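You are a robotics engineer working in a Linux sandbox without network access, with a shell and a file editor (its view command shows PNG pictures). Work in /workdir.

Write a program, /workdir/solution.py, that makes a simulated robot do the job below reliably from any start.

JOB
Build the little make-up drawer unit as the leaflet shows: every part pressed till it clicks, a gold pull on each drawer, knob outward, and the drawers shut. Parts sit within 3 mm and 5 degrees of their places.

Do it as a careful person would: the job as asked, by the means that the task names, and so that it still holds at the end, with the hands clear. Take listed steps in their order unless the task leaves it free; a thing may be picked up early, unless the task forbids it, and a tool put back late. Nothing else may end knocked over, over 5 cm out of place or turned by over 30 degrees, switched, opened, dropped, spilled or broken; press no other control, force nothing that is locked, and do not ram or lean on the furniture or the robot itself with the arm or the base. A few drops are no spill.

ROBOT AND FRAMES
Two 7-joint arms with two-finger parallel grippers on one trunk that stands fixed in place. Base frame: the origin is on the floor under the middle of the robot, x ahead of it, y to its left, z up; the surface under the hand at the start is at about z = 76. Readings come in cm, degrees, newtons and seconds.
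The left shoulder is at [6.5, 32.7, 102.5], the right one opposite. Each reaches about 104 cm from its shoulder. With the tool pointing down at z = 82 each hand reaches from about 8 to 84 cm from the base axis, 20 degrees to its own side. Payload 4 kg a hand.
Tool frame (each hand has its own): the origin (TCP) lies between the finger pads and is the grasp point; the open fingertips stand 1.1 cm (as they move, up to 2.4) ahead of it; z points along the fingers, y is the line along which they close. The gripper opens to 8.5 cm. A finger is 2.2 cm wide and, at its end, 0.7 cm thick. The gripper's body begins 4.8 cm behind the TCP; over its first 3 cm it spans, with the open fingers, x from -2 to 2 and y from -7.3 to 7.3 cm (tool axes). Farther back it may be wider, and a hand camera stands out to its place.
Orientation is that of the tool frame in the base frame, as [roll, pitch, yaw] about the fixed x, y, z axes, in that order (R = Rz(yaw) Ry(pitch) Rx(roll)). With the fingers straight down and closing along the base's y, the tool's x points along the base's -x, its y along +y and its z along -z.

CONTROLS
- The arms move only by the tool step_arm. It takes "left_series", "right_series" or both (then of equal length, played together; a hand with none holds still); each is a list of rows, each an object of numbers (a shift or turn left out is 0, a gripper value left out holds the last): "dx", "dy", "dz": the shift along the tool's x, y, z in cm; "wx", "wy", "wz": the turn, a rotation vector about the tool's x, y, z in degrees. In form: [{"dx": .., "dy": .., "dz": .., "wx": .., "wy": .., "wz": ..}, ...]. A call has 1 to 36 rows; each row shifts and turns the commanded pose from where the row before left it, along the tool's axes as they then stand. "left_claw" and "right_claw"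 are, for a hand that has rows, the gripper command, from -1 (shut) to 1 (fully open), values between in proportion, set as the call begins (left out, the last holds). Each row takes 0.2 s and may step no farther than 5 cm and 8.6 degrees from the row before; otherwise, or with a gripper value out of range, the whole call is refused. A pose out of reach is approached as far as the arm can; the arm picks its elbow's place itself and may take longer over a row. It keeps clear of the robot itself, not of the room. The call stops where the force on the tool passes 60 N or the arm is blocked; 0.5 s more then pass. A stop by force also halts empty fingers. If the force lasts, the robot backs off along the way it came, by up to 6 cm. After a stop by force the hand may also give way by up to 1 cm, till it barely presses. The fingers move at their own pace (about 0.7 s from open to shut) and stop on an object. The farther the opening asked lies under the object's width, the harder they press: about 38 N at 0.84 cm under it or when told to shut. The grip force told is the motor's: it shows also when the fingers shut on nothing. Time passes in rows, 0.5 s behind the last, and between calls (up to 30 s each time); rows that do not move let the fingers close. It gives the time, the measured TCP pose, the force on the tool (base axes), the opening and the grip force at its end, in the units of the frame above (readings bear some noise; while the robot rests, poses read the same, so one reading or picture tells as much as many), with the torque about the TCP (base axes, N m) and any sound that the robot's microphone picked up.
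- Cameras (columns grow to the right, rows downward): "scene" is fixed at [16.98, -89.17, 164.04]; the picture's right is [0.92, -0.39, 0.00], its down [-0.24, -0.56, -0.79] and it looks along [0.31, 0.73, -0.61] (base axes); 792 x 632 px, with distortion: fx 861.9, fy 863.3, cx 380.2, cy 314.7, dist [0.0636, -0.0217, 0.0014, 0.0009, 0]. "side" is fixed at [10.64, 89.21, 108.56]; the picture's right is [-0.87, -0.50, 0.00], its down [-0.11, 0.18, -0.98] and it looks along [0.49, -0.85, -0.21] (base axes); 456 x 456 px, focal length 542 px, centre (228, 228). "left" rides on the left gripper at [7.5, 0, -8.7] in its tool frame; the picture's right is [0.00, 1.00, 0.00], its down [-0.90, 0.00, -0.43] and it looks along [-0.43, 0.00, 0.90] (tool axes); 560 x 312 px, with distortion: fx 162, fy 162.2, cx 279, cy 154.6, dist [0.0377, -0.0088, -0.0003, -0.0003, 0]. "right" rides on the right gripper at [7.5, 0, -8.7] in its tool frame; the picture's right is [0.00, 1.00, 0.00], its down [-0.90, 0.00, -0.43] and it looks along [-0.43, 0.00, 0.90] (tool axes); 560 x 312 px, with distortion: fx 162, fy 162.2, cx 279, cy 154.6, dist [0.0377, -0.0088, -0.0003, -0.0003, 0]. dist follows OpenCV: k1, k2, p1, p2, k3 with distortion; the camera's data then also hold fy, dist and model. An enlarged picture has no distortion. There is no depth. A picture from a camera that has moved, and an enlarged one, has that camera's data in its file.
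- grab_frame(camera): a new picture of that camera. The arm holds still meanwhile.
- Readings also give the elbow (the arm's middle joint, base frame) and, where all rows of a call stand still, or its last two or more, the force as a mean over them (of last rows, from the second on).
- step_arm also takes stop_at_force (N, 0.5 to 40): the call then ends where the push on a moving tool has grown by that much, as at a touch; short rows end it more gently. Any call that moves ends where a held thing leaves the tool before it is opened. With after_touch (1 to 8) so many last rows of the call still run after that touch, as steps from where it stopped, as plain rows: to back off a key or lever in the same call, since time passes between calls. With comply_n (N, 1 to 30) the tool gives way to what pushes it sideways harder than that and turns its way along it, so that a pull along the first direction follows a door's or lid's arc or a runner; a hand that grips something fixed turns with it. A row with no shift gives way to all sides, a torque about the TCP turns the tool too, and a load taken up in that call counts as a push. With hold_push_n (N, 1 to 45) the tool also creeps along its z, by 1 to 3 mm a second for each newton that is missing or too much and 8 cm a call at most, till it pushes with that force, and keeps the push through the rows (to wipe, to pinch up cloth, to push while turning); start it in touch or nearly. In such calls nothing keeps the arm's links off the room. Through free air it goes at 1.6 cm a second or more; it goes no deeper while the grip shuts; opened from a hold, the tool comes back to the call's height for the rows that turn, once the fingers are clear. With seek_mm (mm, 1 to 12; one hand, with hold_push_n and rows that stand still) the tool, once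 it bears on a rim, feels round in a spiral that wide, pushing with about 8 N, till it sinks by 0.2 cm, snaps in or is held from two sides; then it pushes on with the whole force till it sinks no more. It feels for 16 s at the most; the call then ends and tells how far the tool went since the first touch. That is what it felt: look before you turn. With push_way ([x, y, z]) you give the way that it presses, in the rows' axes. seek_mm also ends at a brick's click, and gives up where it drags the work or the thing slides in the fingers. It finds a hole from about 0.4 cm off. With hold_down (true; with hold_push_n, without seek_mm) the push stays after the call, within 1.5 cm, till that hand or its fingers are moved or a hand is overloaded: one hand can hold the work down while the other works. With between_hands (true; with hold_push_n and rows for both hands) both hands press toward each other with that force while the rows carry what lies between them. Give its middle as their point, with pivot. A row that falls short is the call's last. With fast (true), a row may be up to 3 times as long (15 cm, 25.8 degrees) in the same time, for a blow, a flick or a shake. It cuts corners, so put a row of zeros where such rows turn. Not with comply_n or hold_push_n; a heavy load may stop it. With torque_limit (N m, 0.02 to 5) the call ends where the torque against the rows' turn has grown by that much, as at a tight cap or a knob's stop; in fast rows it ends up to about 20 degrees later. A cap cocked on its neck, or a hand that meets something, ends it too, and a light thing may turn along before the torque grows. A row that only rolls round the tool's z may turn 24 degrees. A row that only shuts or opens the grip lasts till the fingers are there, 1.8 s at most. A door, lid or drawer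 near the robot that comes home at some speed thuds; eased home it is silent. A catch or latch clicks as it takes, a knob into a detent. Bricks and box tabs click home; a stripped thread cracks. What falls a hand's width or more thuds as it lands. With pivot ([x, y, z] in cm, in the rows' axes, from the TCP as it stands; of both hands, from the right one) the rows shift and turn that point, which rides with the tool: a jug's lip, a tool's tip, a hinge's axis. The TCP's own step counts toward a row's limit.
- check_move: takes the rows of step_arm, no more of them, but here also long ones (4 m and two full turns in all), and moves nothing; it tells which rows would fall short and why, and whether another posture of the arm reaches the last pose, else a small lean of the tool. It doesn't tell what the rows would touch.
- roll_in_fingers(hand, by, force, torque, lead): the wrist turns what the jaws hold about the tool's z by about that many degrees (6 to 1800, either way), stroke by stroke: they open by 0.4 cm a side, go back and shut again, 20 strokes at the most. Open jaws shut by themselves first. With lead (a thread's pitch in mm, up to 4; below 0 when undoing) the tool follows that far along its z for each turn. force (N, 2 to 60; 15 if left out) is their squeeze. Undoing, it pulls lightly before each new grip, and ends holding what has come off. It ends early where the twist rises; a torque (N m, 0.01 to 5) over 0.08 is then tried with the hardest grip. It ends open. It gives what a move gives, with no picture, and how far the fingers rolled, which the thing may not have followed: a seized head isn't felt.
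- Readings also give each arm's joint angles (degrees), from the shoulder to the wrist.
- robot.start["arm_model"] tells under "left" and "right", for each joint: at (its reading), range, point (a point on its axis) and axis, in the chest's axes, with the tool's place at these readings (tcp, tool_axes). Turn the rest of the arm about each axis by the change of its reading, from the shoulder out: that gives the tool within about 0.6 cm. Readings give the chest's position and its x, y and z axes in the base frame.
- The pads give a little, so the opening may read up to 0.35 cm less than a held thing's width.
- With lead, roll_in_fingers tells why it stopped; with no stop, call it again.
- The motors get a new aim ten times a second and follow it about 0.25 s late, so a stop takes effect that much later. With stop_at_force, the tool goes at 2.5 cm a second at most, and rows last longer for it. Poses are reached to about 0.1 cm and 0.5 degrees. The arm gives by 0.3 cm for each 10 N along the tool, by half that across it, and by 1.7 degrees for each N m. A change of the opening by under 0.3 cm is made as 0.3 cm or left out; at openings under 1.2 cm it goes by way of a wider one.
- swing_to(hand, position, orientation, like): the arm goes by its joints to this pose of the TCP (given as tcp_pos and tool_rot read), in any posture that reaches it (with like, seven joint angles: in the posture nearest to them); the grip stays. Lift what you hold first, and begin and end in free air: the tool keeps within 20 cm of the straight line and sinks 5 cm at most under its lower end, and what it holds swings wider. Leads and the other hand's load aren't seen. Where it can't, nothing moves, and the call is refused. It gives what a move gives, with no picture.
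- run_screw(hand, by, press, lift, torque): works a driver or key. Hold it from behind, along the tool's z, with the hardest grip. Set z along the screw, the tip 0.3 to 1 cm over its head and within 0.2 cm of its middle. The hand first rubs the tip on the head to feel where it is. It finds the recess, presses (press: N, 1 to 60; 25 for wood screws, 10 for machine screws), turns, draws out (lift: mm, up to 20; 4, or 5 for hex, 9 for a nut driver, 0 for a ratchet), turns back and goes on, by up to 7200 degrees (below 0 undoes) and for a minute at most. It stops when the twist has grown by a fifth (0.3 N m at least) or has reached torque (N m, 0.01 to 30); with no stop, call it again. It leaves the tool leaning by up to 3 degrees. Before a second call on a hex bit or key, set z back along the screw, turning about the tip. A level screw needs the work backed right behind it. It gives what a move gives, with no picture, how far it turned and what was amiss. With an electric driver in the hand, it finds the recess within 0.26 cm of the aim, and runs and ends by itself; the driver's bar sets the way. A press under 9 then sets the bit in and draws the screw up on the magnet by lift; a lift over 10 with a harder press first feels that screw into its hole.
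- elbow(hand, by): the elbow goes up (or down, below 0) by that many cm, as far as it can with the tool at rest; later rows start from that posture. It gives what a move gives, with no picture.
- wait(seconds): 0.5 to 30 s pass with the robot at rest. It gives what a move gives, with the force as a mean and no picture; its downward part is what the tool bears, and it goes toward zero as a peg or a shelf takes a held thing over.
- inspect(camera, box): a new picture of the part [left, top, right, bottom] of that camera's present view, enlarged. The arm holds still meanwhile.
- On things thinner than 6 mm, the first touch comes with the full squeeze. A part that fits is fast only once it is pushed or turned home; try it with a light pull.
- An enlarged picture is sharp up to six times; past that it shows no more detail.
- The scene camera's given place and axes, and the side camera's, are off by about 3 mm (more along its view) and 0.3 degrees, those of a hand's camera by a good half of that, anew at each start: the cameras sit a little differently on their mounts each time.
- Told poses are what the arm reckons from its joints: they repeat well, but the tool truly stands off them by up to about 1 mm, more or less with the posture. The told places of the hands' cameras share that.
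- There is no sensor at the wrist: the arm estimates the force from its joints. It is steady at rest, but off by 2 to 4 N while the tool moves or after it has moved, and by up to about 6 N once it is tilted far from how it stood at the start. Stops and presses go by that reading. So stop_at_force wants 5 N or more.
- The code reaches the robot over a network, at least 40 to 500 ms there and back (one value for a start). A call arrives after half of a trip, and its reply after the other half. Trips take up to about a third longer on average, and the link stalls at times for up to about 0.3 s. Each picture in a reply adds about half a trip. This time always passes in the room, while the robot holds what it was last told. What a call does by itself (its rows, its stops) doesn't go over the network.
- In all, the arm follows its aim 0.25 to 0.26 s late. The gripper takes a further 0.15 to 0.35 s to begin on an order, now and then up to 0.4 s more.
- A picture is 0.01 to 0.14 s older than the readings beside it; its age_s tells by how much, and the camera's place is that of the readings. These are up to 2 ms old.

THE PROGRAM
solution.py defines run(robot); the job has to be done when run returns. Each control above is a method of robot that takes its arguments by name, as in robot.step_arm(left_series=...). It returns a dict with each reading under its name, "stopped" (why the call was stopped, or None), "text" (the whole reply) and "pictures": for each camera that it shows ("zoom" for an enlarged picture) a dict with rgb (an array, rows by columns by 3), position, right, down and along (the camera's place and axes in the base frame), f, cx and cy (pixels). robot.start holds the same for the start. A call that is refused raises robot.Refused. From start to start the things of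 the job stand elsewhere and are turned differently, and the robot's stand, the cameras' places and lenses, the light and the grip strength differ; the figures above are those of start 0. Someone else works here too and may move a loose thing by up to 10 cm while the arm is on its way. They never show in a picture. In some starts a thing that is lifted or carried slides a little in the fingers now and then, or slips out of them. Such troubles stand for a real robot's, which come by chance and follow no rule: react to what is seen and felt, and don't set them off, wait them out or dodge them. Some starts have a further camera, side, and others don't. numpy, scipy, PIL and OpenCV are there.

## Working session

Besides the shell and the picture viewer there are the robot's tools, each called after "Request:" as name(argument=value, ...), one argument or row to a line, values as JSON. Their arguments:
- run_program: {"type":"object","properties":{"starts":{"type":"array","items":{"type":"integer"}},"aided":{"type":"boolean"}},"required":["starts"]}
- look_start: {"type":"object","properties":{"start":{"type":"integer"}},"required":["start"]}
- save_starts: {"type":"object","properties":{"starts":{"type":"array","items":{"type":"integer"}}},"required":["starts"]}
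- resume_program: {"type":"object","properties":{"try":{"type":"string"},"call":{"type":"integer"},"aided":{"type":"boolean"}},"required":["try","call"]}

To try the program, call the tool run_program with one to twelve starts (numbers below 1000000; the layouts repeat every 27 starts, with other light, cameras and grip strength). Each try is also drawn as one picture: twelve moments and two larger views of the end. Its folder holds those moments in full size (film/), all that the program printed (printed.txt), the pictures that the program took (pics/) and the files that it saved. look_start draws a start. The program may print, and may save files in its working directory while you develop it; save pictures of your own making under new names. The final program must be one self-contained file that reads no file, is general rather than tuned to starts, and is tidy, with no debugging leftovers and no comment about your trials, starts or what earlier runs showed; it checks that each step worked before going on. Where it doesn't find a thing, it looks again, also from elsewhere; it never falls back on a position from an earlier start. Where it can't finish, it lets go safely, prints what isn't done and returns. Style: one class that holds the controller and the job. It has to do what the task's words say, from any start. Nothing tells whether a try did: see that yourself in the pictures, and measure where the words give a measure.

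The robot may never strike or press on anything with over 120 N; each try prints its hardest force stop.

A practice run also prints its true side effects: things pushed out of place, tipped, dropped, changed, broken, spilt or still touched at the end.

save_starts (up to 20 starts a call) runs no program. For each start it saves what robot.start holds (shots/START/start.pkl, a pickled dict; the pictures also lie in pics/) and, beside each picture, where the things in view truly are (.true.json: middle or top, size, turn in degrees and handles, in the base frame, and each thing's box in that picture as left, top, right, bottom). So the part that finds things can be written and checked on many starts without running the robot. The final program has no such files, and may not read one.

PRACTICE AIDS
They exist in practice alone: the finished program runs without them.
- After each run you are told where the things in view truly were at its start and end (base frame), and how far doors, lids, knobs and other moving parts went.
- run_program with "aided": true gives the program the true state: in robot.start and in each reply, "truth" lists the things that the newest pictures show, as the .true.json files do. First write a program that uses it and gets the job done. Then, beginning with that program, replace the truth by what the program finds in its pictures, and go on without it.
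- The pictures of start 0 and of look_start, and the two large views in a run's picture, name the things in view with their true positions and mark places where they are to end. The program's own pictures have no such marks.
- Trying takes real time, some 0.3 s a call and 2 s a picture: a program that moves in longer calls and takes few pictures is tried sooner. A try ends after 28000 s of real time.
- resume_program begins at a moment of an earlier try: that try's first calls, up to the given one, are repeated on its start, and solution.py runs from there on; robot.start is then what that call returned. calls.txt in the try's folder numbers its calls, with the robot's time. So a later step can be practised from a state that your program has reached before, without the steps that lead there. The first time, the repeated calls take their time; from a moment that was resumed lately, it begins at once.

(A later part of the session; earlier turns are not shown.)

View /workdir/view/a.png

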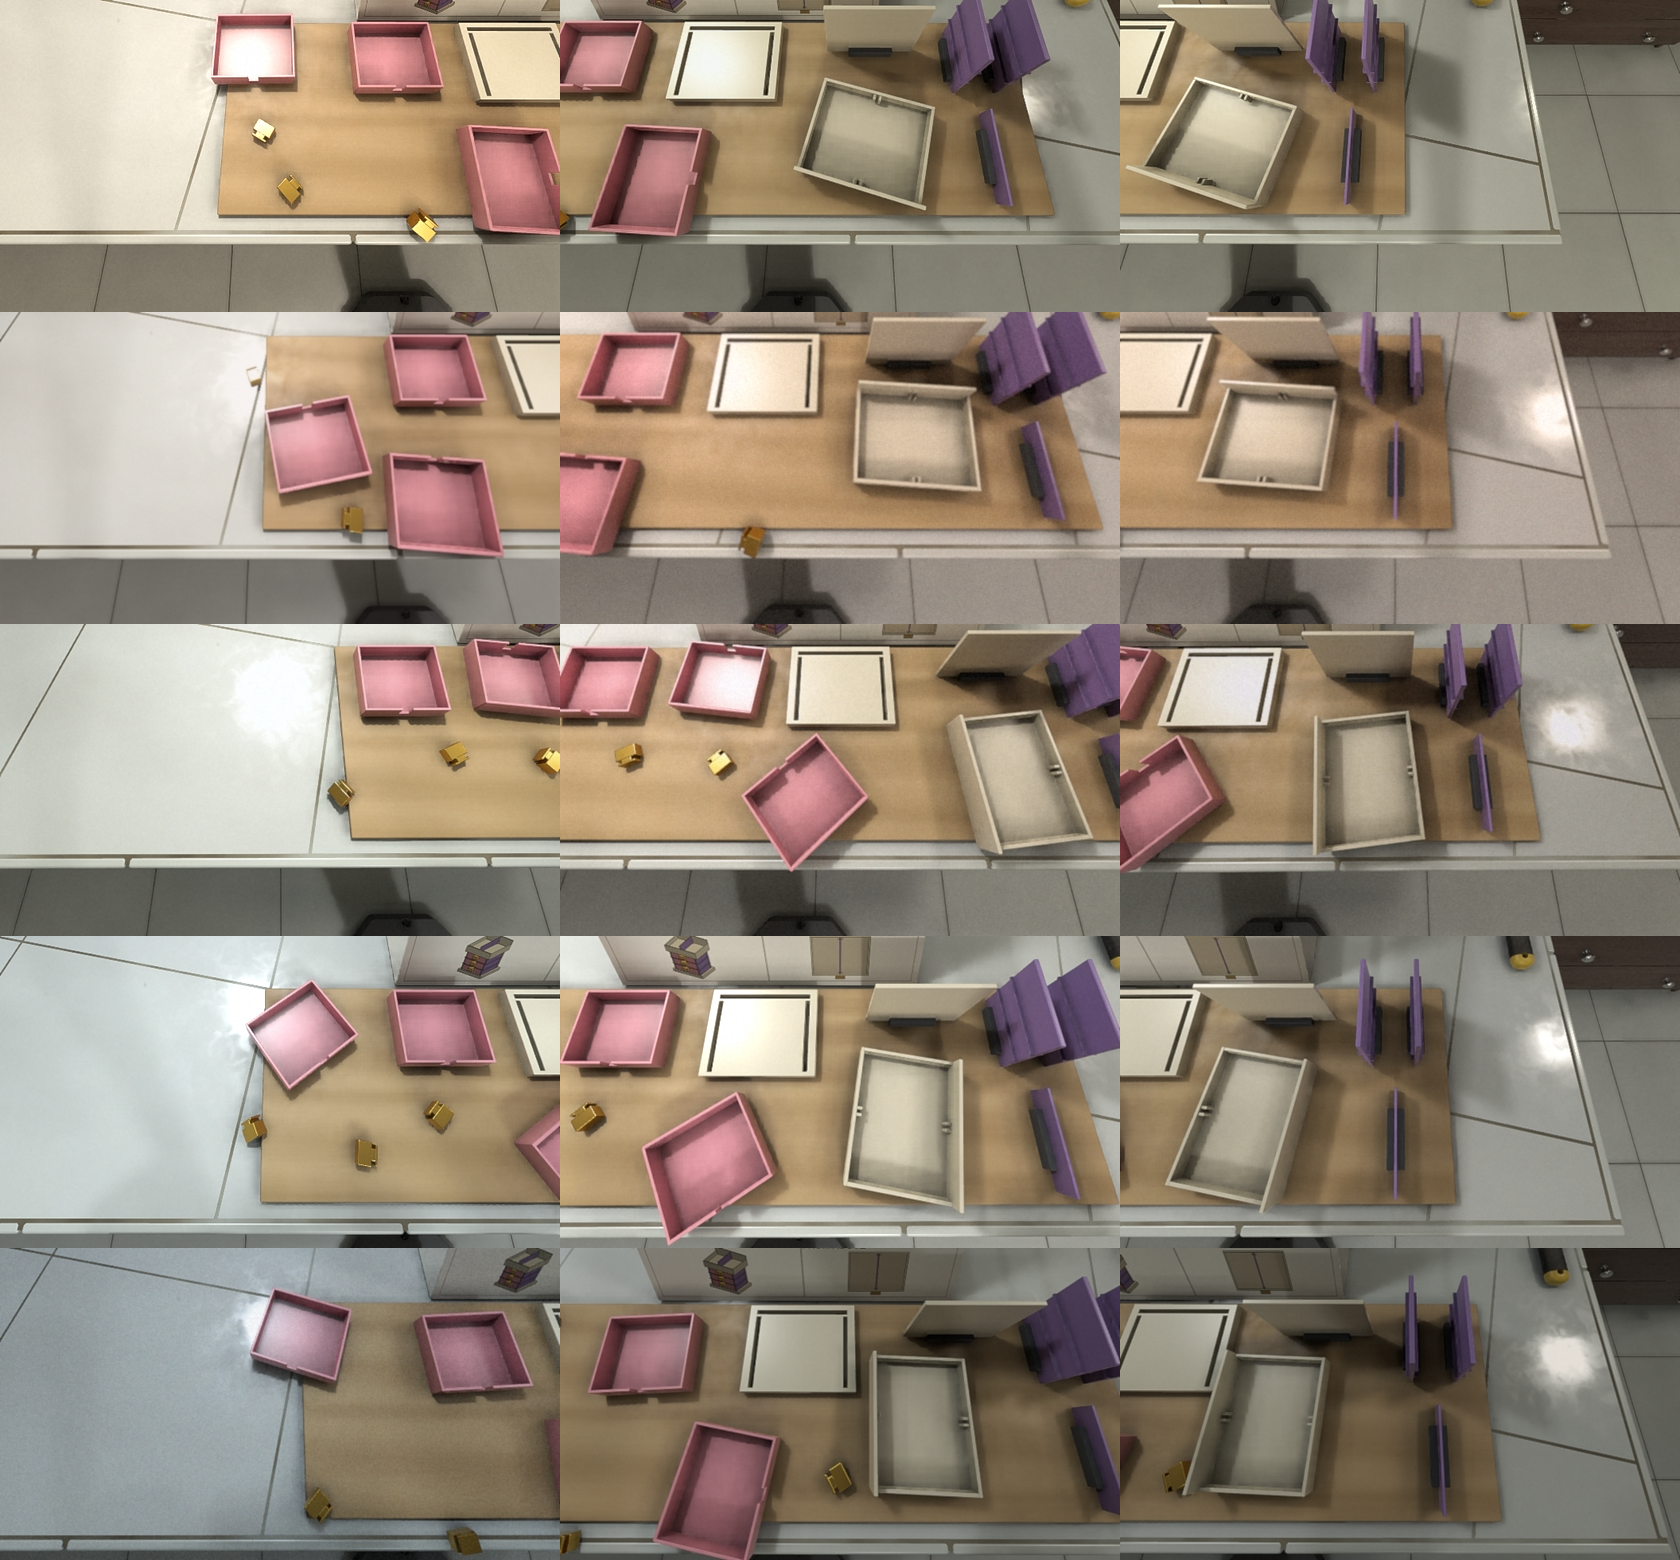

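View /workdir/view/b.png

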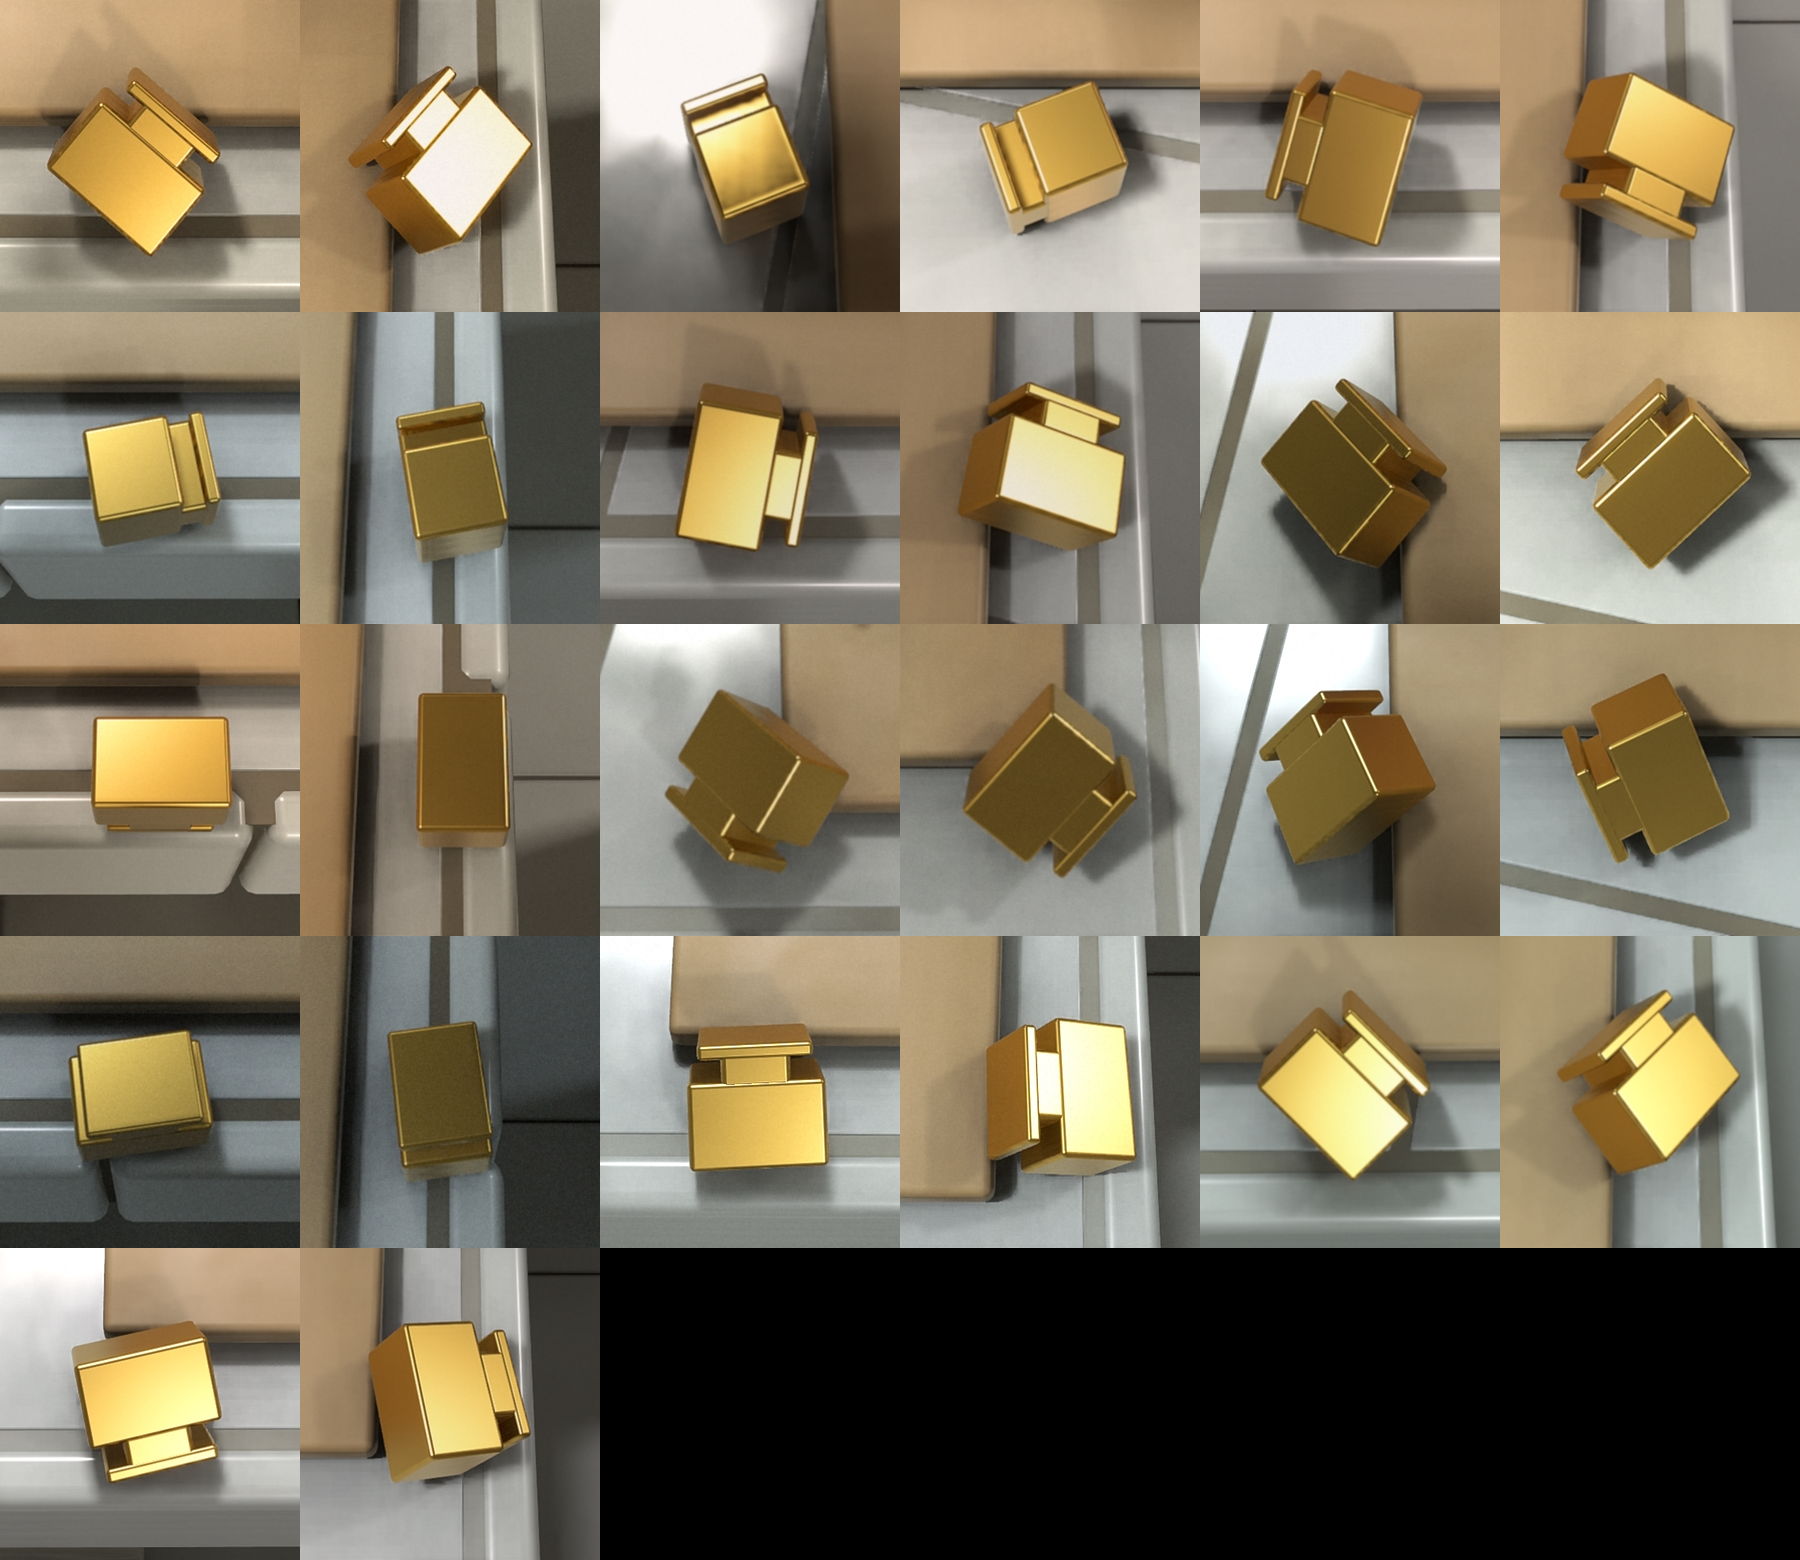

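```bash
cd /workdir && ls . src dev && cat src/a_geom.py
```

```text
.:
__pycache__
dev
pics
runs
shots
solution.py
src
start0
view

dev:
base.py
e1.py
mk.sh
rec.py
tools.py

src:
a_geom.py
b_vision.py
d_ctrl.py
"""Builds the make-up drawer unit: panels, pulls, drawers, top tray and divider.

Lengths are in cm, angles in degrees, poses are 4 x 4 matrices in the base frame. The frame of a part has
x toward its back, y to its left and z up.
"""
import itertools
from types import SimpleNamespace as Record

import cv2
import numpy as np
from scipy import ndimage
from scipy.spatial.transform import Rotation


# ---------------------------------------------------------------- poses

def shift(x=0.0, y=0.0, z=0.0):
    pose = np.eye(4)
    pose[:3, 3] = x, y, z
    return pose


def turn(x=0.0, y=0.0, z=0.0):
    """The turn by a rotation vector."""
    pose = np.eye(4)
    pose[:3, :3] = cv2.Rodrigues(np.radians([x, y, z], dtype=float))[0]
    return pose


def inverse(pose):
    return np.linalg.inv(pose)


def place_of(pose):
    return pose[:3, 3]


def rotvec_of(pose):
    return Rotation.from_matrix(pose[:3, :3]).as_rotvec(degrees=True)


def yaw_of(pose):
    return np.degrees(np.arctan2(pose[1, 0] - pose[0, 1], pose[0, 0] + pose[1, 1]))


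def tilt_of(pose):
    return np.degrees(np.arccos(np.clip(pose[2, 2], -1, 1)))


def level(pose):
    return shift(*place_of(pose)) @ turn(z=yaw_of(pose))


def carry(pose, points):
    return np.asarray(points, float) @ pose[:3, :3].T + pose[:3, 3]


def gap_between(a, b):
    """The distance and the angle between two poses."""
    return np.linalg.norm(place_of(a) - place_of(b)), np.linalg.norm(rotvec_of(inverse(a) @ b))


def unit(v):
    return v / np.maximum(np.linalg.norm(v, axis=-1, keepdims=True), 1e-9)


def wrap(angle):
    return (angle + 180) % 360 - 180


DOWN = turn(y=180)
HALF_TURN = turn(z=180)


# ---------------------------------------------------------------- the kit

def mirrored(box):
    """A box (x0, x1, y0, y1, z0, z1) and its mirror image in y."""
    x0, x1, y0, y1, z0, z1 = box
    return [box, (x0, x1, -y1, -y0, z0, z1)]


def corners_of(boxes):
    return np.array([c for box in boxes for c in itertools.product(*np.reshape(box, (3, 2)))])


def skin_of(boxes, spacing):
    """Points on the faces of boxes."""
    points = []
    for box in np.reshape(boxes, (-1, 3, 2)):
        grid = np.array(list(itertools.product(
            *(np.linspace(a, b, int(np.ceil((b - a) / spacing)) + 1) for a, b in box))))
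        points.append(grid[(np.isclose(grid, box[:, 0]) | np.isclose(grid, box[:, 1])).any(1)])
    return np.vstack(points)


def solid(boxes, spacing=0.4, bevel=0.06):
    """A union of boxes, with points along its edges and the normals of the two faces that meet there."""
    boxes = np.reshape(boxes, (-1, 3, 2)).astype(float)
    cuts = [np.unique(boxes[:, axis].round(4)) for axis in range(3)]
    middles = np.stack(np.meshgrid(*((c[1:] + c[:-1]) / 2 for c in cuts), indexing='ij'), -1)[..., None, :]
    filled = np.pad(((middles > boxes[..., 0]) & (middles < boxes[..., 1])).all(-1).any(-1), 1)
    rows = []
    for along in range(3):
        a, b = (along + 1) % 3, (along + 2) % 3
        cells = filled.transpose(a, b, along)
        for i, j in itertools.product(range(len(cuts[a])), range(len(cuts[b]))):
            start = 0
            for kind, run in itertools.groupby(map(tuple, cells[i:i + 2, j:j + 2, 1:-1].reshape(4, -1).T)):
                end = start + len(list(run))
                low, high, start = cuts[along][start], cuts[along][end], end
                if sum(kind) not in (1, 3):
                    continue
                convex = sum(kind) == 1
                signs = (1 if convex else -1) * (1 - 2 * np.array(divmod(kind.index(convex), 2)))
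                count = max(1, round((high - low) / spacing))
                for t in low + (high - low) * (np.arange(count) + 0.5) / count:
                    axes = np.eye(3)[[a, b, along]]
                    rows.append((np.array([cuts[a][i], cuts[b][j], t]) @ axes, axes[2],
                                 signs[0] * axes[0], signs[1] * axes[1], convex))
    points, tangents, first, second, convex = map(np.array, zip(*rows))
    bounds = np.stack([boxes[..., 0].min(0), boxes[..., 1].max(0)], 1)
    return Record(boxes=boxes, bounds=bounds, corners=corners_of([bounds]), skin=skin_of(boxes, 1.0), points=points,
                  tangents=tangents, normals=(first, second), convex=convex, bevel=bevel)


SHAPES = {
    'plinth': solid([(-5.6, 5.6, -7, 7, 0, 0.6), (-5.6, 4.25, -5.45, 5.45, 0.6, 1.6), (-5.6, -5.15, -7, 7, 0.6, 1.6),
                     (3.95, 4.25, -7, 7, 0.6, 1.6), (4.85, 5.6, -7, 7, 0.6, 1.6),
                     *mirrored((-5.6, 5.6, 6.05, 7, 0.6, 1.6))], bevel=0.03),
    'side': solid([(-4.5, 4.5, -0.25, 0.25, 0, 12.2), (-4.5, 4.5, -0.65, 0.65, 4.3, 4.5),
                   (-4.5, 4.5, -0.65, 0.65, 7.8, 8.0)]),
    'back': solid([(-0.25, 0.25, -6, 6, 0, 12.2)]),
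    'drawer': solid([(-4.7, 4.7, -5.4, 5.4, 0, 0.3), (4.4, 4.7, -5.4, 5.4, 0, 3), (-4.7, -4.4, -5.4, 5.4, 0, 1.4),
                     *mirrored((-4.7, -4.4, 0.65, 5.4, 0, 3)), *mirrored((-4.7, 4.7, 5.1, 5.4, 0, 3))]),
    'pull': solid([(-1.075, 0.425, -1.2, 1.2, -0.8, 0.8), (0.425, 0.825, -0.6, 0.6, -0.8, 0.8),
                   (0.825, 1.075, -1.0, 1.0, -0.8, 0.8)], spacing=0.2),
    'tray': solid([(-5.6, 5.6, -7, 7, 0, 1.3), (-5.6, -5.2, -7, 7, 0, 3.2), (5.2, 5.6, -7, 7, 0, 5.2),
                   *mirrored((-5.6, 5.6, 6.6, 7, 0, 3.2)), *mirrored((-5.2, -4.6, 0.2, 0.5, 0, 3.2)),
                   *mirrored((4.6, 5.2, 0.2, 0.5, 0, 3.2))]),
    'divider': solid([(-5.15, 5.15, -0.15, 0.15, 0, 3.4)], spacing=0.3),
}


# ---------------------------------------------------------------- the hand and the arm

CAMERA_MOUNT = np.array([7.5, 0.0, -8.7])
CAMERA_AXES = np.array([[0, 1, 0], [-0.9029, 0, -0.4299], [-0.4299, 0, 0.9029]])
SHOULDERS = {'left': np.array([6.0, 33.0, 102.5]), 'right': np.array([6.0, -33.0, 102.5])}
SIDES = {'left': 1, 'right': -1}
UPPER_ARM, FOREARM, WRIST_TO_TCP = 42.1, 31.4, 30.95
FULL_OPENING = 8.5


def fingertip(opening):
    """How far the fingertips stand ahead of the TCP."""
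    return 2.4 - 5.715 + np.sqrt(5.715 ** 2 - (opening / 2 - 0.6) ** 2)


def pad_boxes(opening):
    half, tip = opening / 2, fingertip(opening)
    return mirrored((-1.1, 1.1, half, half + 0.7, tip - 3.75, tip))


def finger_boxes(opening):
    half, tip = opening / 2, fingertip(opening)
    return pad_boxes(opening) + mirrored((-0.8, 0.8, half + 0.7, half + 1.35, tip - 4.2, tip - 0.65))


def body_boxes(opening):
    half, tip = opening / 2, fingertip(opening)
    return [*mirrored((-1.8, 1.8, half, half + 3.3, tip - 6.2, tip - 3.9)),
            (-2, 2, -6.3 - opening / 8, 6.3 + opening / 8, -9, -4.8), (-3.8, 3.8, -4, 4, -30, -10),
            (-5.4, -2.7, -2.2, 2.2, -12, -8.2), (6.3, 10, -1.4, 1.4, -12.3, -8.2), (3, 7.5, -4.7, 4.7, -17.5, -14.5)]


def posture(hand, tool):
    """With the elbow up and a little outward: how far the arm is stretched, and the bend and twist of its wrist."""
    axis = tool[:3, 2]
    arm = place_of(tool) - WRIST_TO_TCP * axis - SHOULDERS[hand]
    stretch = np.linalg.norm(arm)
    length, ahead = min(stretch, UPPER_ARM + FOREARM), unit(arm)
    outward = SIDES[hand] * unit(np.array([-ahead[1], ahead[0], 0]))
    up = unit(np.array([0, 0, 1]) - ahead[2] * ahead)
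    part = (length ** 2 + FOREARM ** 2 - UPPER_ARM ** 2) / (2 * length)
    forearm = unit(part * ahead - np.sqrt(max(FOREARM ** 2 - part ** 2, 0)) * (0.94 * up + 0.34 * outward))
    x, y, z = forearm @ tool[:3, :3]
    return stretch, np.degrees(np.arccos(np.clip(z, -1, 1))), np.degrees(np.arctan2(y, x))


def lean_and_heading(tool):
    """A tool's orientation as the lean of its axis from straight down (a rotation vector) and a turn about it."""
    axis = tool[:3, 2]
    lean = unit(np.array([axis[1], -axis[0], 0])) * np.degrees(np.arccos(np.clip(-axis[2], -1, 1)))
    return lean, yaw_of(turn(*-lean) @ tool @ DOWN)


def distance_to(boxes, pose, points):
    """The signed distance of each point from a union of boxes."""
    local = carry(inverse(pose), points)[:, None]
    beyond = np.maximum(boxes[..., 0] - local, local - boxes[..., 1])
    return (np.linalg.norm(np.maximum(beyond, 0), axis=-1) + np.minimum(beyond.max(-1), 0)).min(1)
```

```bash
cd /workdir && cat src/b_vision.py src/d_ctrl.py
```

```text
# ---------------------------------------------------------------- pictures

def view_of(picture, offset=0.0):
    """An enlarged picture, with its camera's place corrected by offset."""
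    rgb = picture['rgb']
    red, green, blue = np.log(rgb.astype(np.float32) + 18).transpose(2, 0, 1)
    tones = np.dstack([(red + green + blue) / 3, 1.2 * (red - green), 0.9 * ((red + green) / 2 - blue)])
    return Record(rgb=rgb, tones=cv2.GaussianBlur(tones, (0, 0), 0.6), eye=np.array(picture['position']) + offset,
                  axes=np.array([picture['right'], picture['down'], picture['along']]), f=picture['f'],
                  centre=np.array([picture['cx'], picture['cy']]), size=np.array(rgb.shape[1::-1]), blockers=[])


def project(view, points):
    local = (points - view.eye) @ view.axes.T
    return view.f * local[..., :2] / np.maximum(local[..., 2:], 0.1) + view.centre


def rays_of(view, pixels):
    flat = (np.asarray(pixels, float) - view.centre) / view.f
    return np.concatenate([flat, np.ones_like(flat[..., :1])], -1) @ view.axes


def at_height(view, pixels, z):
    rays = rays_of(view, pixels)
    return view.eye + rays * (z - view.eye[2]) / np.minimum(rays[..., 2:], -1e-3)


def hidden(points, eye, boxes, pose):
    """Which points the boxes hide from the eye."""
    start = carry(inverse(pose), points)
    way = carry(inverse(pose), eye) - start
    way[np.abs(way) < 1e-9] = 1e-9
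    hits = (boxes[None] - start[:, None, :, None]) / way[:, None, :, None]
    enter, leave = hits.min(-1).max(-1), hits.max(-1).min(-1)
    return ((enter < leave) & (leave > 0) & (enter < 1)).any(1)


def seen_edges(view, shape, pose, others=()):
    """The points on a part's rounded edges that a view shows, with their pixels and their normals in the picture."""
    points = carry(pose, shape.points)
    first, second, tangents = (v @ pose[:3, :3].T for v in (*shape.normals, shape.tangents))
    to_eye = unit(view.eye - points)
    pixels = project(view, points)
    facing = np.sum(first * to_eye, 1), np.sum(second * to_eye, 1)
    keep = np.where(shape.convex, np.maximum(*facing), np.minimum(*facing)) > 0
    keep &= ((pixels > 3) & (pixels < view.size - 4)).all(1) & (np.abs(np.sum(tangents * to_eye, 1)) < 0.99)
    for boxes, where in [(shape.boxes, pose), *view.blockers, *others]:
        if keep.any():
            keep[keep] = ~hidden((points + 0.01 * (first + second))[keep], view.eye, boxes, where)
    across = unit(np.cross(tangents, to_eye))
    across *= np.sign(np.sum(across * (first + second), 1))[:, None]
    bulge = np.where((np.minimum(*facing) < 0)[:, None], across, unit(first + second))
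    points = (points + shape.bevel * shape.convex[:, None] * (bulge - first - second))[keep]
    pixels = project(view, points)
    along = unit(project(view, points + 0.01 * tangents[keep]) - pixels)
    return points, pixels, along[:, ::-1] * (1, -1)


def edge_profiles(view, pixels, normals, reach):
    """Along each normal: how strong an edge lies at each whole pixel (0 to 1), and its exact offset."""
    offsets = np.arange(-reach - 3, reach + 4)
    sideways = np.linspace(-3, 3, 5)
    grid = (pixels[:, None, None] + normals[:, None, None] * offsets[:, None]
            + (normals[:, ::-1] * (1, -1))[:, None, None] * sideways[:, None, None]).astype(np.float32)
    grid = grid.reshape(-1, len(offsets), 2)
    strips = cv2.remap(view.tones, grid, None, cv2.INTER_LINEAR, borderMode=cv2.BORDER_REPLICATE)
    strips = strips.reshape(len(pixels), len(sideways), len(offsets), 3)
    slope = np.linalg.norm(ndimage.gaussian_filter1d(strips.mean(1), 0.7, axis=1, order=1), axis=-1)
    askew = np.linalg.norm(strips[:, 3:].mean(1) - strips[:, :2].mean(1), axis=-1) / 4.5
    before, here, after = slope[:, 2:-4], slope[:, 3:-3], slope[:, 4:-2]
    contrast = np.maximum(here - 1.5 * askew[:, 3:-3] - 0.003, 0) * ((here >= before) & (here > after))
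    bend = np.minimum(before - 2 * here + after, -1e-9)
    return contrast / (contrast + 0.02), offsets[3:-3] + np.clip(0.5 * (before - after) / bend, -0.5, 0.5)


def measure_edges(views, shape, pose, pivot, spread, others):
    """Edge profiles about the outline of a part, and how its motion in the pivot's frame shifts that outline."""
    found = []
    for view in views:
        points, pixels, normals = seen_edges(view, shape, pose, others)
        if len(points):
            axes = pivot[:3, :3].T[:, None]
            moves = np.concatenate([axes + 0 * points, np.radians(np.cross(axes, points - place_of(pivot)))])
            slopes = np.sum((project(view, points + 0.01 * moves) - pixels) * normals, -1).T / 0.01
            found.append((view, pixels, normals, slopes, view.f / np.linalg.norm(points - view.eye, axis=1)))
    if sum(len(f[1]) for f in found) < 12:
        return None
    slopes, scale = (np.concatenate([f[k] for f in found]) for k in (3, 4))
    sway = np.linalg.norm(slopes * spread, axis=1)
    reach = int(np.clip(2.5 * np.percentile(sway, 90) + 5, 6, 120))
    strength, offsets = map(np.vstack, zip(*(edge_profiles(*f[:3], reach) for f in found)))
    return Record(slopes=slopes, strength=strength, offsets=offsets, reach=reach, scale=scale, sway=np.median(sway))


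def search_motion(edges, spread, tries):
    """Motions within spread that bring the outline onto edges in the picture, best first, and their scores."""
    draw = np.random.default_rng(0)
    some = draw.permutation(len(edges.slopes))[:220]
    slopes, rows = edges.slopes[some].T, np.arange(len(some))
    motions = draw.uniform(-2, 2, (tries, 6)) * spread
    motions[0] = 0
    for width, kept in ((0.25, 60), (0.12, 20), (0.06, 8)):
        blur = max(1.0, width * edges.sway)
        taps = np.arange(-int(2.5 * blur), int(2.5 * blur) + 1)
        table = np.exp(ndimage.grey_dilation(np.log(edges.strength[some] + 1e-3),
                                             structure=-0.5 * (taps[None] / blur) ** 2))
        columns = np.clip(np.rint(motions @ slopes).astype(int) + edges.reach, 0, 2 * edges.reach)
        scores = table[rows, columns].mean(1) - 0.002 * np.sum((motions / np.maximum(spread, 1e-9)) ** 2, 1)
        order = np.argsort(-scores)[:kept]
        best = motions[order]
        motions = np.vstack([best, np.repeat(best, tries // (2 * kept), 0)])
        motions[kept:] += draw.normal(0, width, (len(motions) - kept, 6)) * spread
    return best, scores[order]


def polish_motion(edges, motion, gone, spread, widths):
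    """Least squares on the nearest edges; gone is the motion made before. Also gives the share of outline found."""
    rows = np.arange(len(edges.slopes))
    prior = np.diag(1 / np.maximum(spread, 1e-4) ** 2)
    for width in widths:
        misses = edges.offsets - (edges.slopes @ motion)[:, None]
        likely = edges.strength * np.exp(-0.5 * (misses / width) ** 2)
        pick = likely.argmax(1)
        weights = likely[rows, pick] / (0.06 * edges.scale + 1) ** 2
        normal = (edges.slopes.T * weights) @ edges.slopes + prior
        motion = motion + np.linalg.solve(normal, (edges.slopes.T * weights) @ misses[rows, pick]
                                          - prior @ (gone + motion))
    near = np.abs(misses) < np.maximum(1.0, 0.04 * edges.scale)[:, None]
    return motion, np.minimum((edges.strength * near).max(1) / 0.4, 1).mean()


def fit(views, shape, pose, spread, pivot=None, others=(), tries=2000):
    """Fits a part to pictures. It may shift along and turn about the pivot's axes (its own, if none is given) by
    about twice the six numbers in spread. Gives the pose and the share of its outline that the pictures bear out."""
    spread = np.array(spread, float)
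    hinge = np.eye(4) if pivot is None else inverse(pose) @ pivot
    gone, share = np.zeros(6), 0.0
    for stage, (span, widths) in enumerate(((1.0, (3, 2, 1.5)), (0.25, (2, 1.5, 1)), (0.0, (1.5, 1, 1, 0.8, 0.8)))):
        edges = measure_edges(views, shape, pose, pose @ hinge, span * spread, others)
        if edges is None:
            return pose, 0.0
        starts = search_motion(edges, span * spread, tries >> stage)[0][:3] if span and tries else [np.zeros(6)]
        motion, share = max((polish_motion(edges, m, gone, spread, widths) for m in starts), key=lambda m: m[1])
        pose = pose @ hinge @ shift(*motion[:3]) @ turn(*motion[3:]) @ inverse(hinge)
        gone += motion
    return pose, share


class Trouble(Exception):
    """A step that could not be done."""


class DrawerUnitBuilder:
    def __init__(self, robot):
        self.robot = robot
        self.readings = dict(robot.start)
        self.lenses = {hand: robot.start['pictures'][hand] for hand in SIDES}
        self.aims = {hand: self.tool(hand) for hand in SIDES}
        self.mounts = {hand: np.zeros(3) for hand in SIDES}
        self.heard = ''

    # ------------------------------------------------------------ moving

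    def call(self, control, **arguments):
        reply = getattr(self.robot, control)(**arguments)
        self.readings.update(reply)
        self.heard += ' '.join(line for line in reply['text'].splitlines() if line.startswith('heard'))
        return reply

    def tool(self, hand):
        pose = shift(*self.readings[hand + '_tcp_pos'])
        pose[:3, :3] = Rotation.from_euler('xyz', self.readings[hand + '_tool_rot'], degrees=True).as_matrix()
        return pose

    def opening(self, hand):
        return self.readings[hand + '_width']

    def path(self, hand, goals, pace=4.5):
        """Poses in short steps through the goals, turning the way round that the wrist allows."""
        poses = [self.aims[hand]]
        twist = -SIDES[hand] * self.readings[hand + '_joint angles'][6]
        for goal in goals:
            start = poses[-1]
            (lean0, heading0), (lean1, heading1) = lean_and_heading(start), lean_and_heading(goal)
            swing, new_twist = wrap(heading1 - heading0), posture(hand, goal)[2]
            if gap_between(start, goal)[1] > 20:
                swing += 360 * np.round((new_twist - twist - swing) / 360)
                twist = new_twist
            count = max(1, gap_between(start, goal)[0] / pace, (abs(swing) + np.linalg.norm(lean1 - lean0)) / 8.4)
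            for t in np.linspace(0, 1, int(np.ceil(count)) + 1)[1:]:
                poses.append(shift(*(place_of(start) * (1 - t) + place_of(goal) * t))
                             @ turn(*(lean0 * (1 - t) + lean1 * t)) @ turn(z=heading0 + swing * t) @ DOWN)
        return poses

    def move(self, hand, *goals, pace=4.5, opening=None, rest=1, **options):
        """Moves a hand through the goals and lets it settle for rest rows. Tells why it stopped short, if it did."""
        poses = self.path(hand, goals, pace)
        poses += poses[-1:] * rest
        if opening is not None:
            options[hand + '_claw'] = float(np.clip(2 * opening / FULL_OPENING - 1, -1, 1))
        for first in range(0, len(poses) - 1, 36):
            part = poses[first:first + 37]
            steps = [inverse(a) @ b for a, b in zip(part, part[1:])]
            rows = [dict(zip(('dx', 'dy', 'dz', 'wx', 'wy', 'wz'), map(float, [*place_of(s), *rotvec_of(s)])))
                    for s in steps]
            reply = self.call('step_arm', **{hand + '_series': rows}, **options)
            short = reply['stopped'] or ('out of reach' in reply['text'] and 'out of reach')
            self.aims[hand] = self.tool(hand) if short or 'hold_push_n' in options else part[-1]
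            if short:
                return short
        return None

    # ------------------------------------------------------------ looking

    def look(self, hand, points, margin=1.0):
        """An enlarged picture from a hand's camera that shows the points with a margin round them."""
        tool, lens = self.tool(hand), self.lenses[hand]
        local = (carry(inverse(tool), points) - CAMERA_MOUNT) @ CAMERA_AXES.T
        depth = np.maximum(local[:, 2:], 1.0)
        flat = np.vstack([(local[:, :2] - margin) / depth, (local[:, :2] + margin) / depth]).clip(-2, 2)
        size = np.array(lens['rgb'].shape[1::-1], float)
        pixels = np.clip(lens['f'] * flat + (lens['cx'], lens['cy']), 0, size)
        half = size / 2 * np.clip(np.max(np.ptp(pixels, axis=0) / size), 1 / 6, 1)
        middle = np.clip((pixels.min(0) + pixels.max(0)) / 2, half, size - half)
        reply = self.call('inspect', camera=hand, box=[float(v) for v in (*(middle - half), *(middle + half))])
        picture = reply['pictures']['zoom']
        view = view_of(picture, tool[:3, :3] @ self.mounts[hand])
        mount = np.eye(4)
        mount[:3, :3] = view.axes.T @ CAMERA_AXES
        view.tool = shift(*picture['position']) @ mount @ shift(*-CAMERA_MOUNT)
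        opening = self.opening(hand)
        view.blockers = [(np.reshape(finger_boxes(opening) + body_boxes(opening)[:3], (-1, 3, 2)) + (-0.1, 0.1),
                          view.tool)]
        return view
```

```bash
cd /workdir && cat dev/mk.sh dev/rec.py dev/tools.py dev/e1.py
```

```text
#!/bin/bash
# usage: mk.sh experiment.py
cd /workdir; cat src/[a-y]*.py dev/rec.py $1 > solution.py; python3 -m py_compile solution.py


import pickle as _pk
class Dev(DrawerUnitBuilder):
    tag=''
    def __init__(s, robot):
        super().__init__(robot); s.views=[]; s.truth=robot.start.get('truth')
    def look(s, hand, points, margin=1.0, **k):
        v=super().look(hand, points, margin, **k)
        d={a:b for a,b in vars(v).items() if a!='tones'}; d.update(tag=s.tag,hand=hand,told=s.tool(hand),opening=s.opening(hand),truth=s.readings.get('truth'),joints=s.readings[hand+'_joint angles'])
        _pk.dump(d,open('v%03d.pkl'%len(s.views),'wb')); s.views.append(v); return v
    def brief(s,h,tag=''):
        r=s.readings
        extra=[l for l in r['text'].split('\n') if not l.startswith(('time','left_','right_','chest','left joints','right joints','stopped'))]
        print(f"{tag:10s} t={r['time']} p={r[h+'_tcp_pos']} r={r[h+'_tool_rot']} F={r[h+'_ft_force']} w={r[h+'_width']}", (r['stopped'] or '')[:90], extra or '')
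np.set_printoptions(precision=2,suppress=True,linewidth=200)
def T(t): return shift(*t['centre'])@turn(z=t['yaw']+90)
import sys; sys.path.insert(0,'/workdir/dev')
from base import *
def load(f): return pickle.load(open(f,'rb'))
def rectify(p, o, ux, uy, ext, res=0.015, grid=1.0):
    """plane image: columns along ux, rows along uy; ext=(u0,u1,v0,v1)"""
    u = np.arange(ext[0],ext[1],res); v = np.arange(ext[2],ext[3],res)
    U,V = np.meshgrid(u,v)
    X = np.array(o,float)+U[...,None]*np.array(ux,float)+V[...,None]*np.array(uy,float)
    q = project(p, X.reshape(-1,3)).reshape(*U.shape,2).astype(np.float32)
    im = cv2.remap(p['rgb'], q[...,0], q[...,1], cv2.INTER_CUBIC)
    return im,u,v
def gridded(im,u,v,grid=1.0):
    im=im.copy()
    for g in np.arange(np.ceil(u[0]/grid)*grid,u[-1],grid):
        i=int(round((g-u[0])/(u[1]-u[0]))); im[::6,i]=(0,255,255); cv2.putText(im,'%g'%g,(i+2,12),0,0.4,(255,255,0))
    for g in np.arange(np.ceil(v[0]/grid)*grid,v[-1],grid):
        i=int(round((g-v[0])/(v[1]-v[0]))); im[i,::6]=(0,255,255); cv2.putText(im,'%g'%g,(2,i-2),0,0.4,(255,255,0))
    return im
def edges(prof,u,thr=1.5):
    from scipy.ndimage import gaussian_filter1d
    g=np.linalg.norm(gaussian_filter1d(prof.astype(float),1.2,axis=0,order=1),axis=-1)
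    return [(round(float(u[i]),3),round(float(g[i]),1)) for i in range(1,len(g)-1) if g[i]>thr and g[i]>=g[i-1] and g[i]>g[i+1]]
def save(f,im): cv2.imwrite(f,im[...,::-1])

def src(*names):
    import glob
    g={}
    for f in sorted(glob.glob('/workdir/src/*.py')):
        if not names or f.split('/')[-1][0] in names: exec(compile(open(f).read(),f,'exec'),g)
    return g
def draw(g,view,items,k=2,im=None):
    im=cv2.resize(view.rgb,None,fx=k,fy=k,interpolation=cv2.INTER_CUBIC) if im is None else im
    for shape,pose,col in items:
        _,px,_=g['seen_edges'](view,shape,pose)
        for u in px: cv2.circle(im,tuple(int(v) for v in np.round(((u+.5)*k-.5)*8)),6,col,-1,cv2.LINE_AA,3)
    return im
def views(d,tag=None,g=None):
    import glob,types
    out=[]
    for f in sorted(glob.glob(d+'/v[0-9]*.pkl')):
        v=load(f)
        if tag and not v['tag'].startswith(tag): continue
        if g is not None:
            w=g['view_of'](dict(rgb=v['rgb'],position=v['eye'],right=v['axes'][0],down=v['axes'][1],along=v['axes'][2],f=v['f'],cx=v['centre'][0],cy=v['centre'][1]))
            v={**vars(w),**v}
        v=types.SimpleNamespace(**v); v.file=f; out.append(v)
    return out
def sheet(ims,n,f='view/a.png'):
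    H=max(i.shape[0] for i in ims); W=max(i.shape[1] for i in ims)
    ims=[np.pad(i,((0,H-i.shape[0]),(0,W-i.shape[1]),(0,0))) for i in ims]
    ims+= [ims[0]*0]*(-len(ims)%n)
    save(f,np.vstack([np.hstack(ims[i:i+n]) for i in range(0,len(ims),n)]))
def things(s):
    import json,glob
    th={}
    for f in sorted(glob.glob(f'/workdir/shots/{s%27}/pics/*.true.json')):
        for t in json.load(open(f))['things']: th[(t['name'],tuple(t['centre']))]=t
    return list(th.values())

def run(robot):
    b=Dev(robot); truth=b.truth
    def surv(h,y):
        g=shift(60,y,108)@DOWN; b.move(h,g,rest=2); b.tag='survey'
        b.look(h,[[40,y,77],[78,y,77]],0)
        print(h,y,b.readings[h+'_joint angles'],np.round(posture(h,g),1))
    def fingers(h):
        b.tag='fingers'; b.look(h,carry(b.tool(h),corners_of(pad_boxes(b.opening(h)))[1::2]),0.8)
    surv('right',-36); fingers('right'); surv('left',36); fingers('left')
    b.move('left',b.aims['left'],opening=2.0,rest=6); fingers('left'); b.move('left',b.aims['left'],opening=8.5,rest=6)
    surv('right',-12)
    pl=[t for t in truth if 'plinth' in t['name']]
    if pl:
        c=np.array(pl[0]['centre'])
        g=shift(c[0]-6,c[1],94)@turn(y=-25)@DOWN; b.move('right',g,rest=2); b.tag='plinth'; b.look('right',carry(T(pl[0]),SHAPES['plinth'].corners)-[0,0,.8])
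        print('right',b.readings['right_joint angles'],np.round(posture('right',g),1))
    b.move('right',shift(45,-40,108)@DOWN); surv('left',12)
    for t in truth:
        if 'pull' in t['name']:
            c=np.array(t['centre']); b.tag='pull'
            for g in [shift(c[0]+4,c[1],87)@turn(y=-5)@DOWN]+([shift(c[0],c[1]-4,87)@turn(z=-90)@turn(y=-5)@DOWN] if t['tilt']>5 else []):
                b.move('left',shift(z=8)@g,g,rest=2); b.look('left',[c],2.5)
                print('left',b.readings['left_joint angles'],np.round(posture('left',g),1))
            b.move('left',shift(z=8)@g)
```

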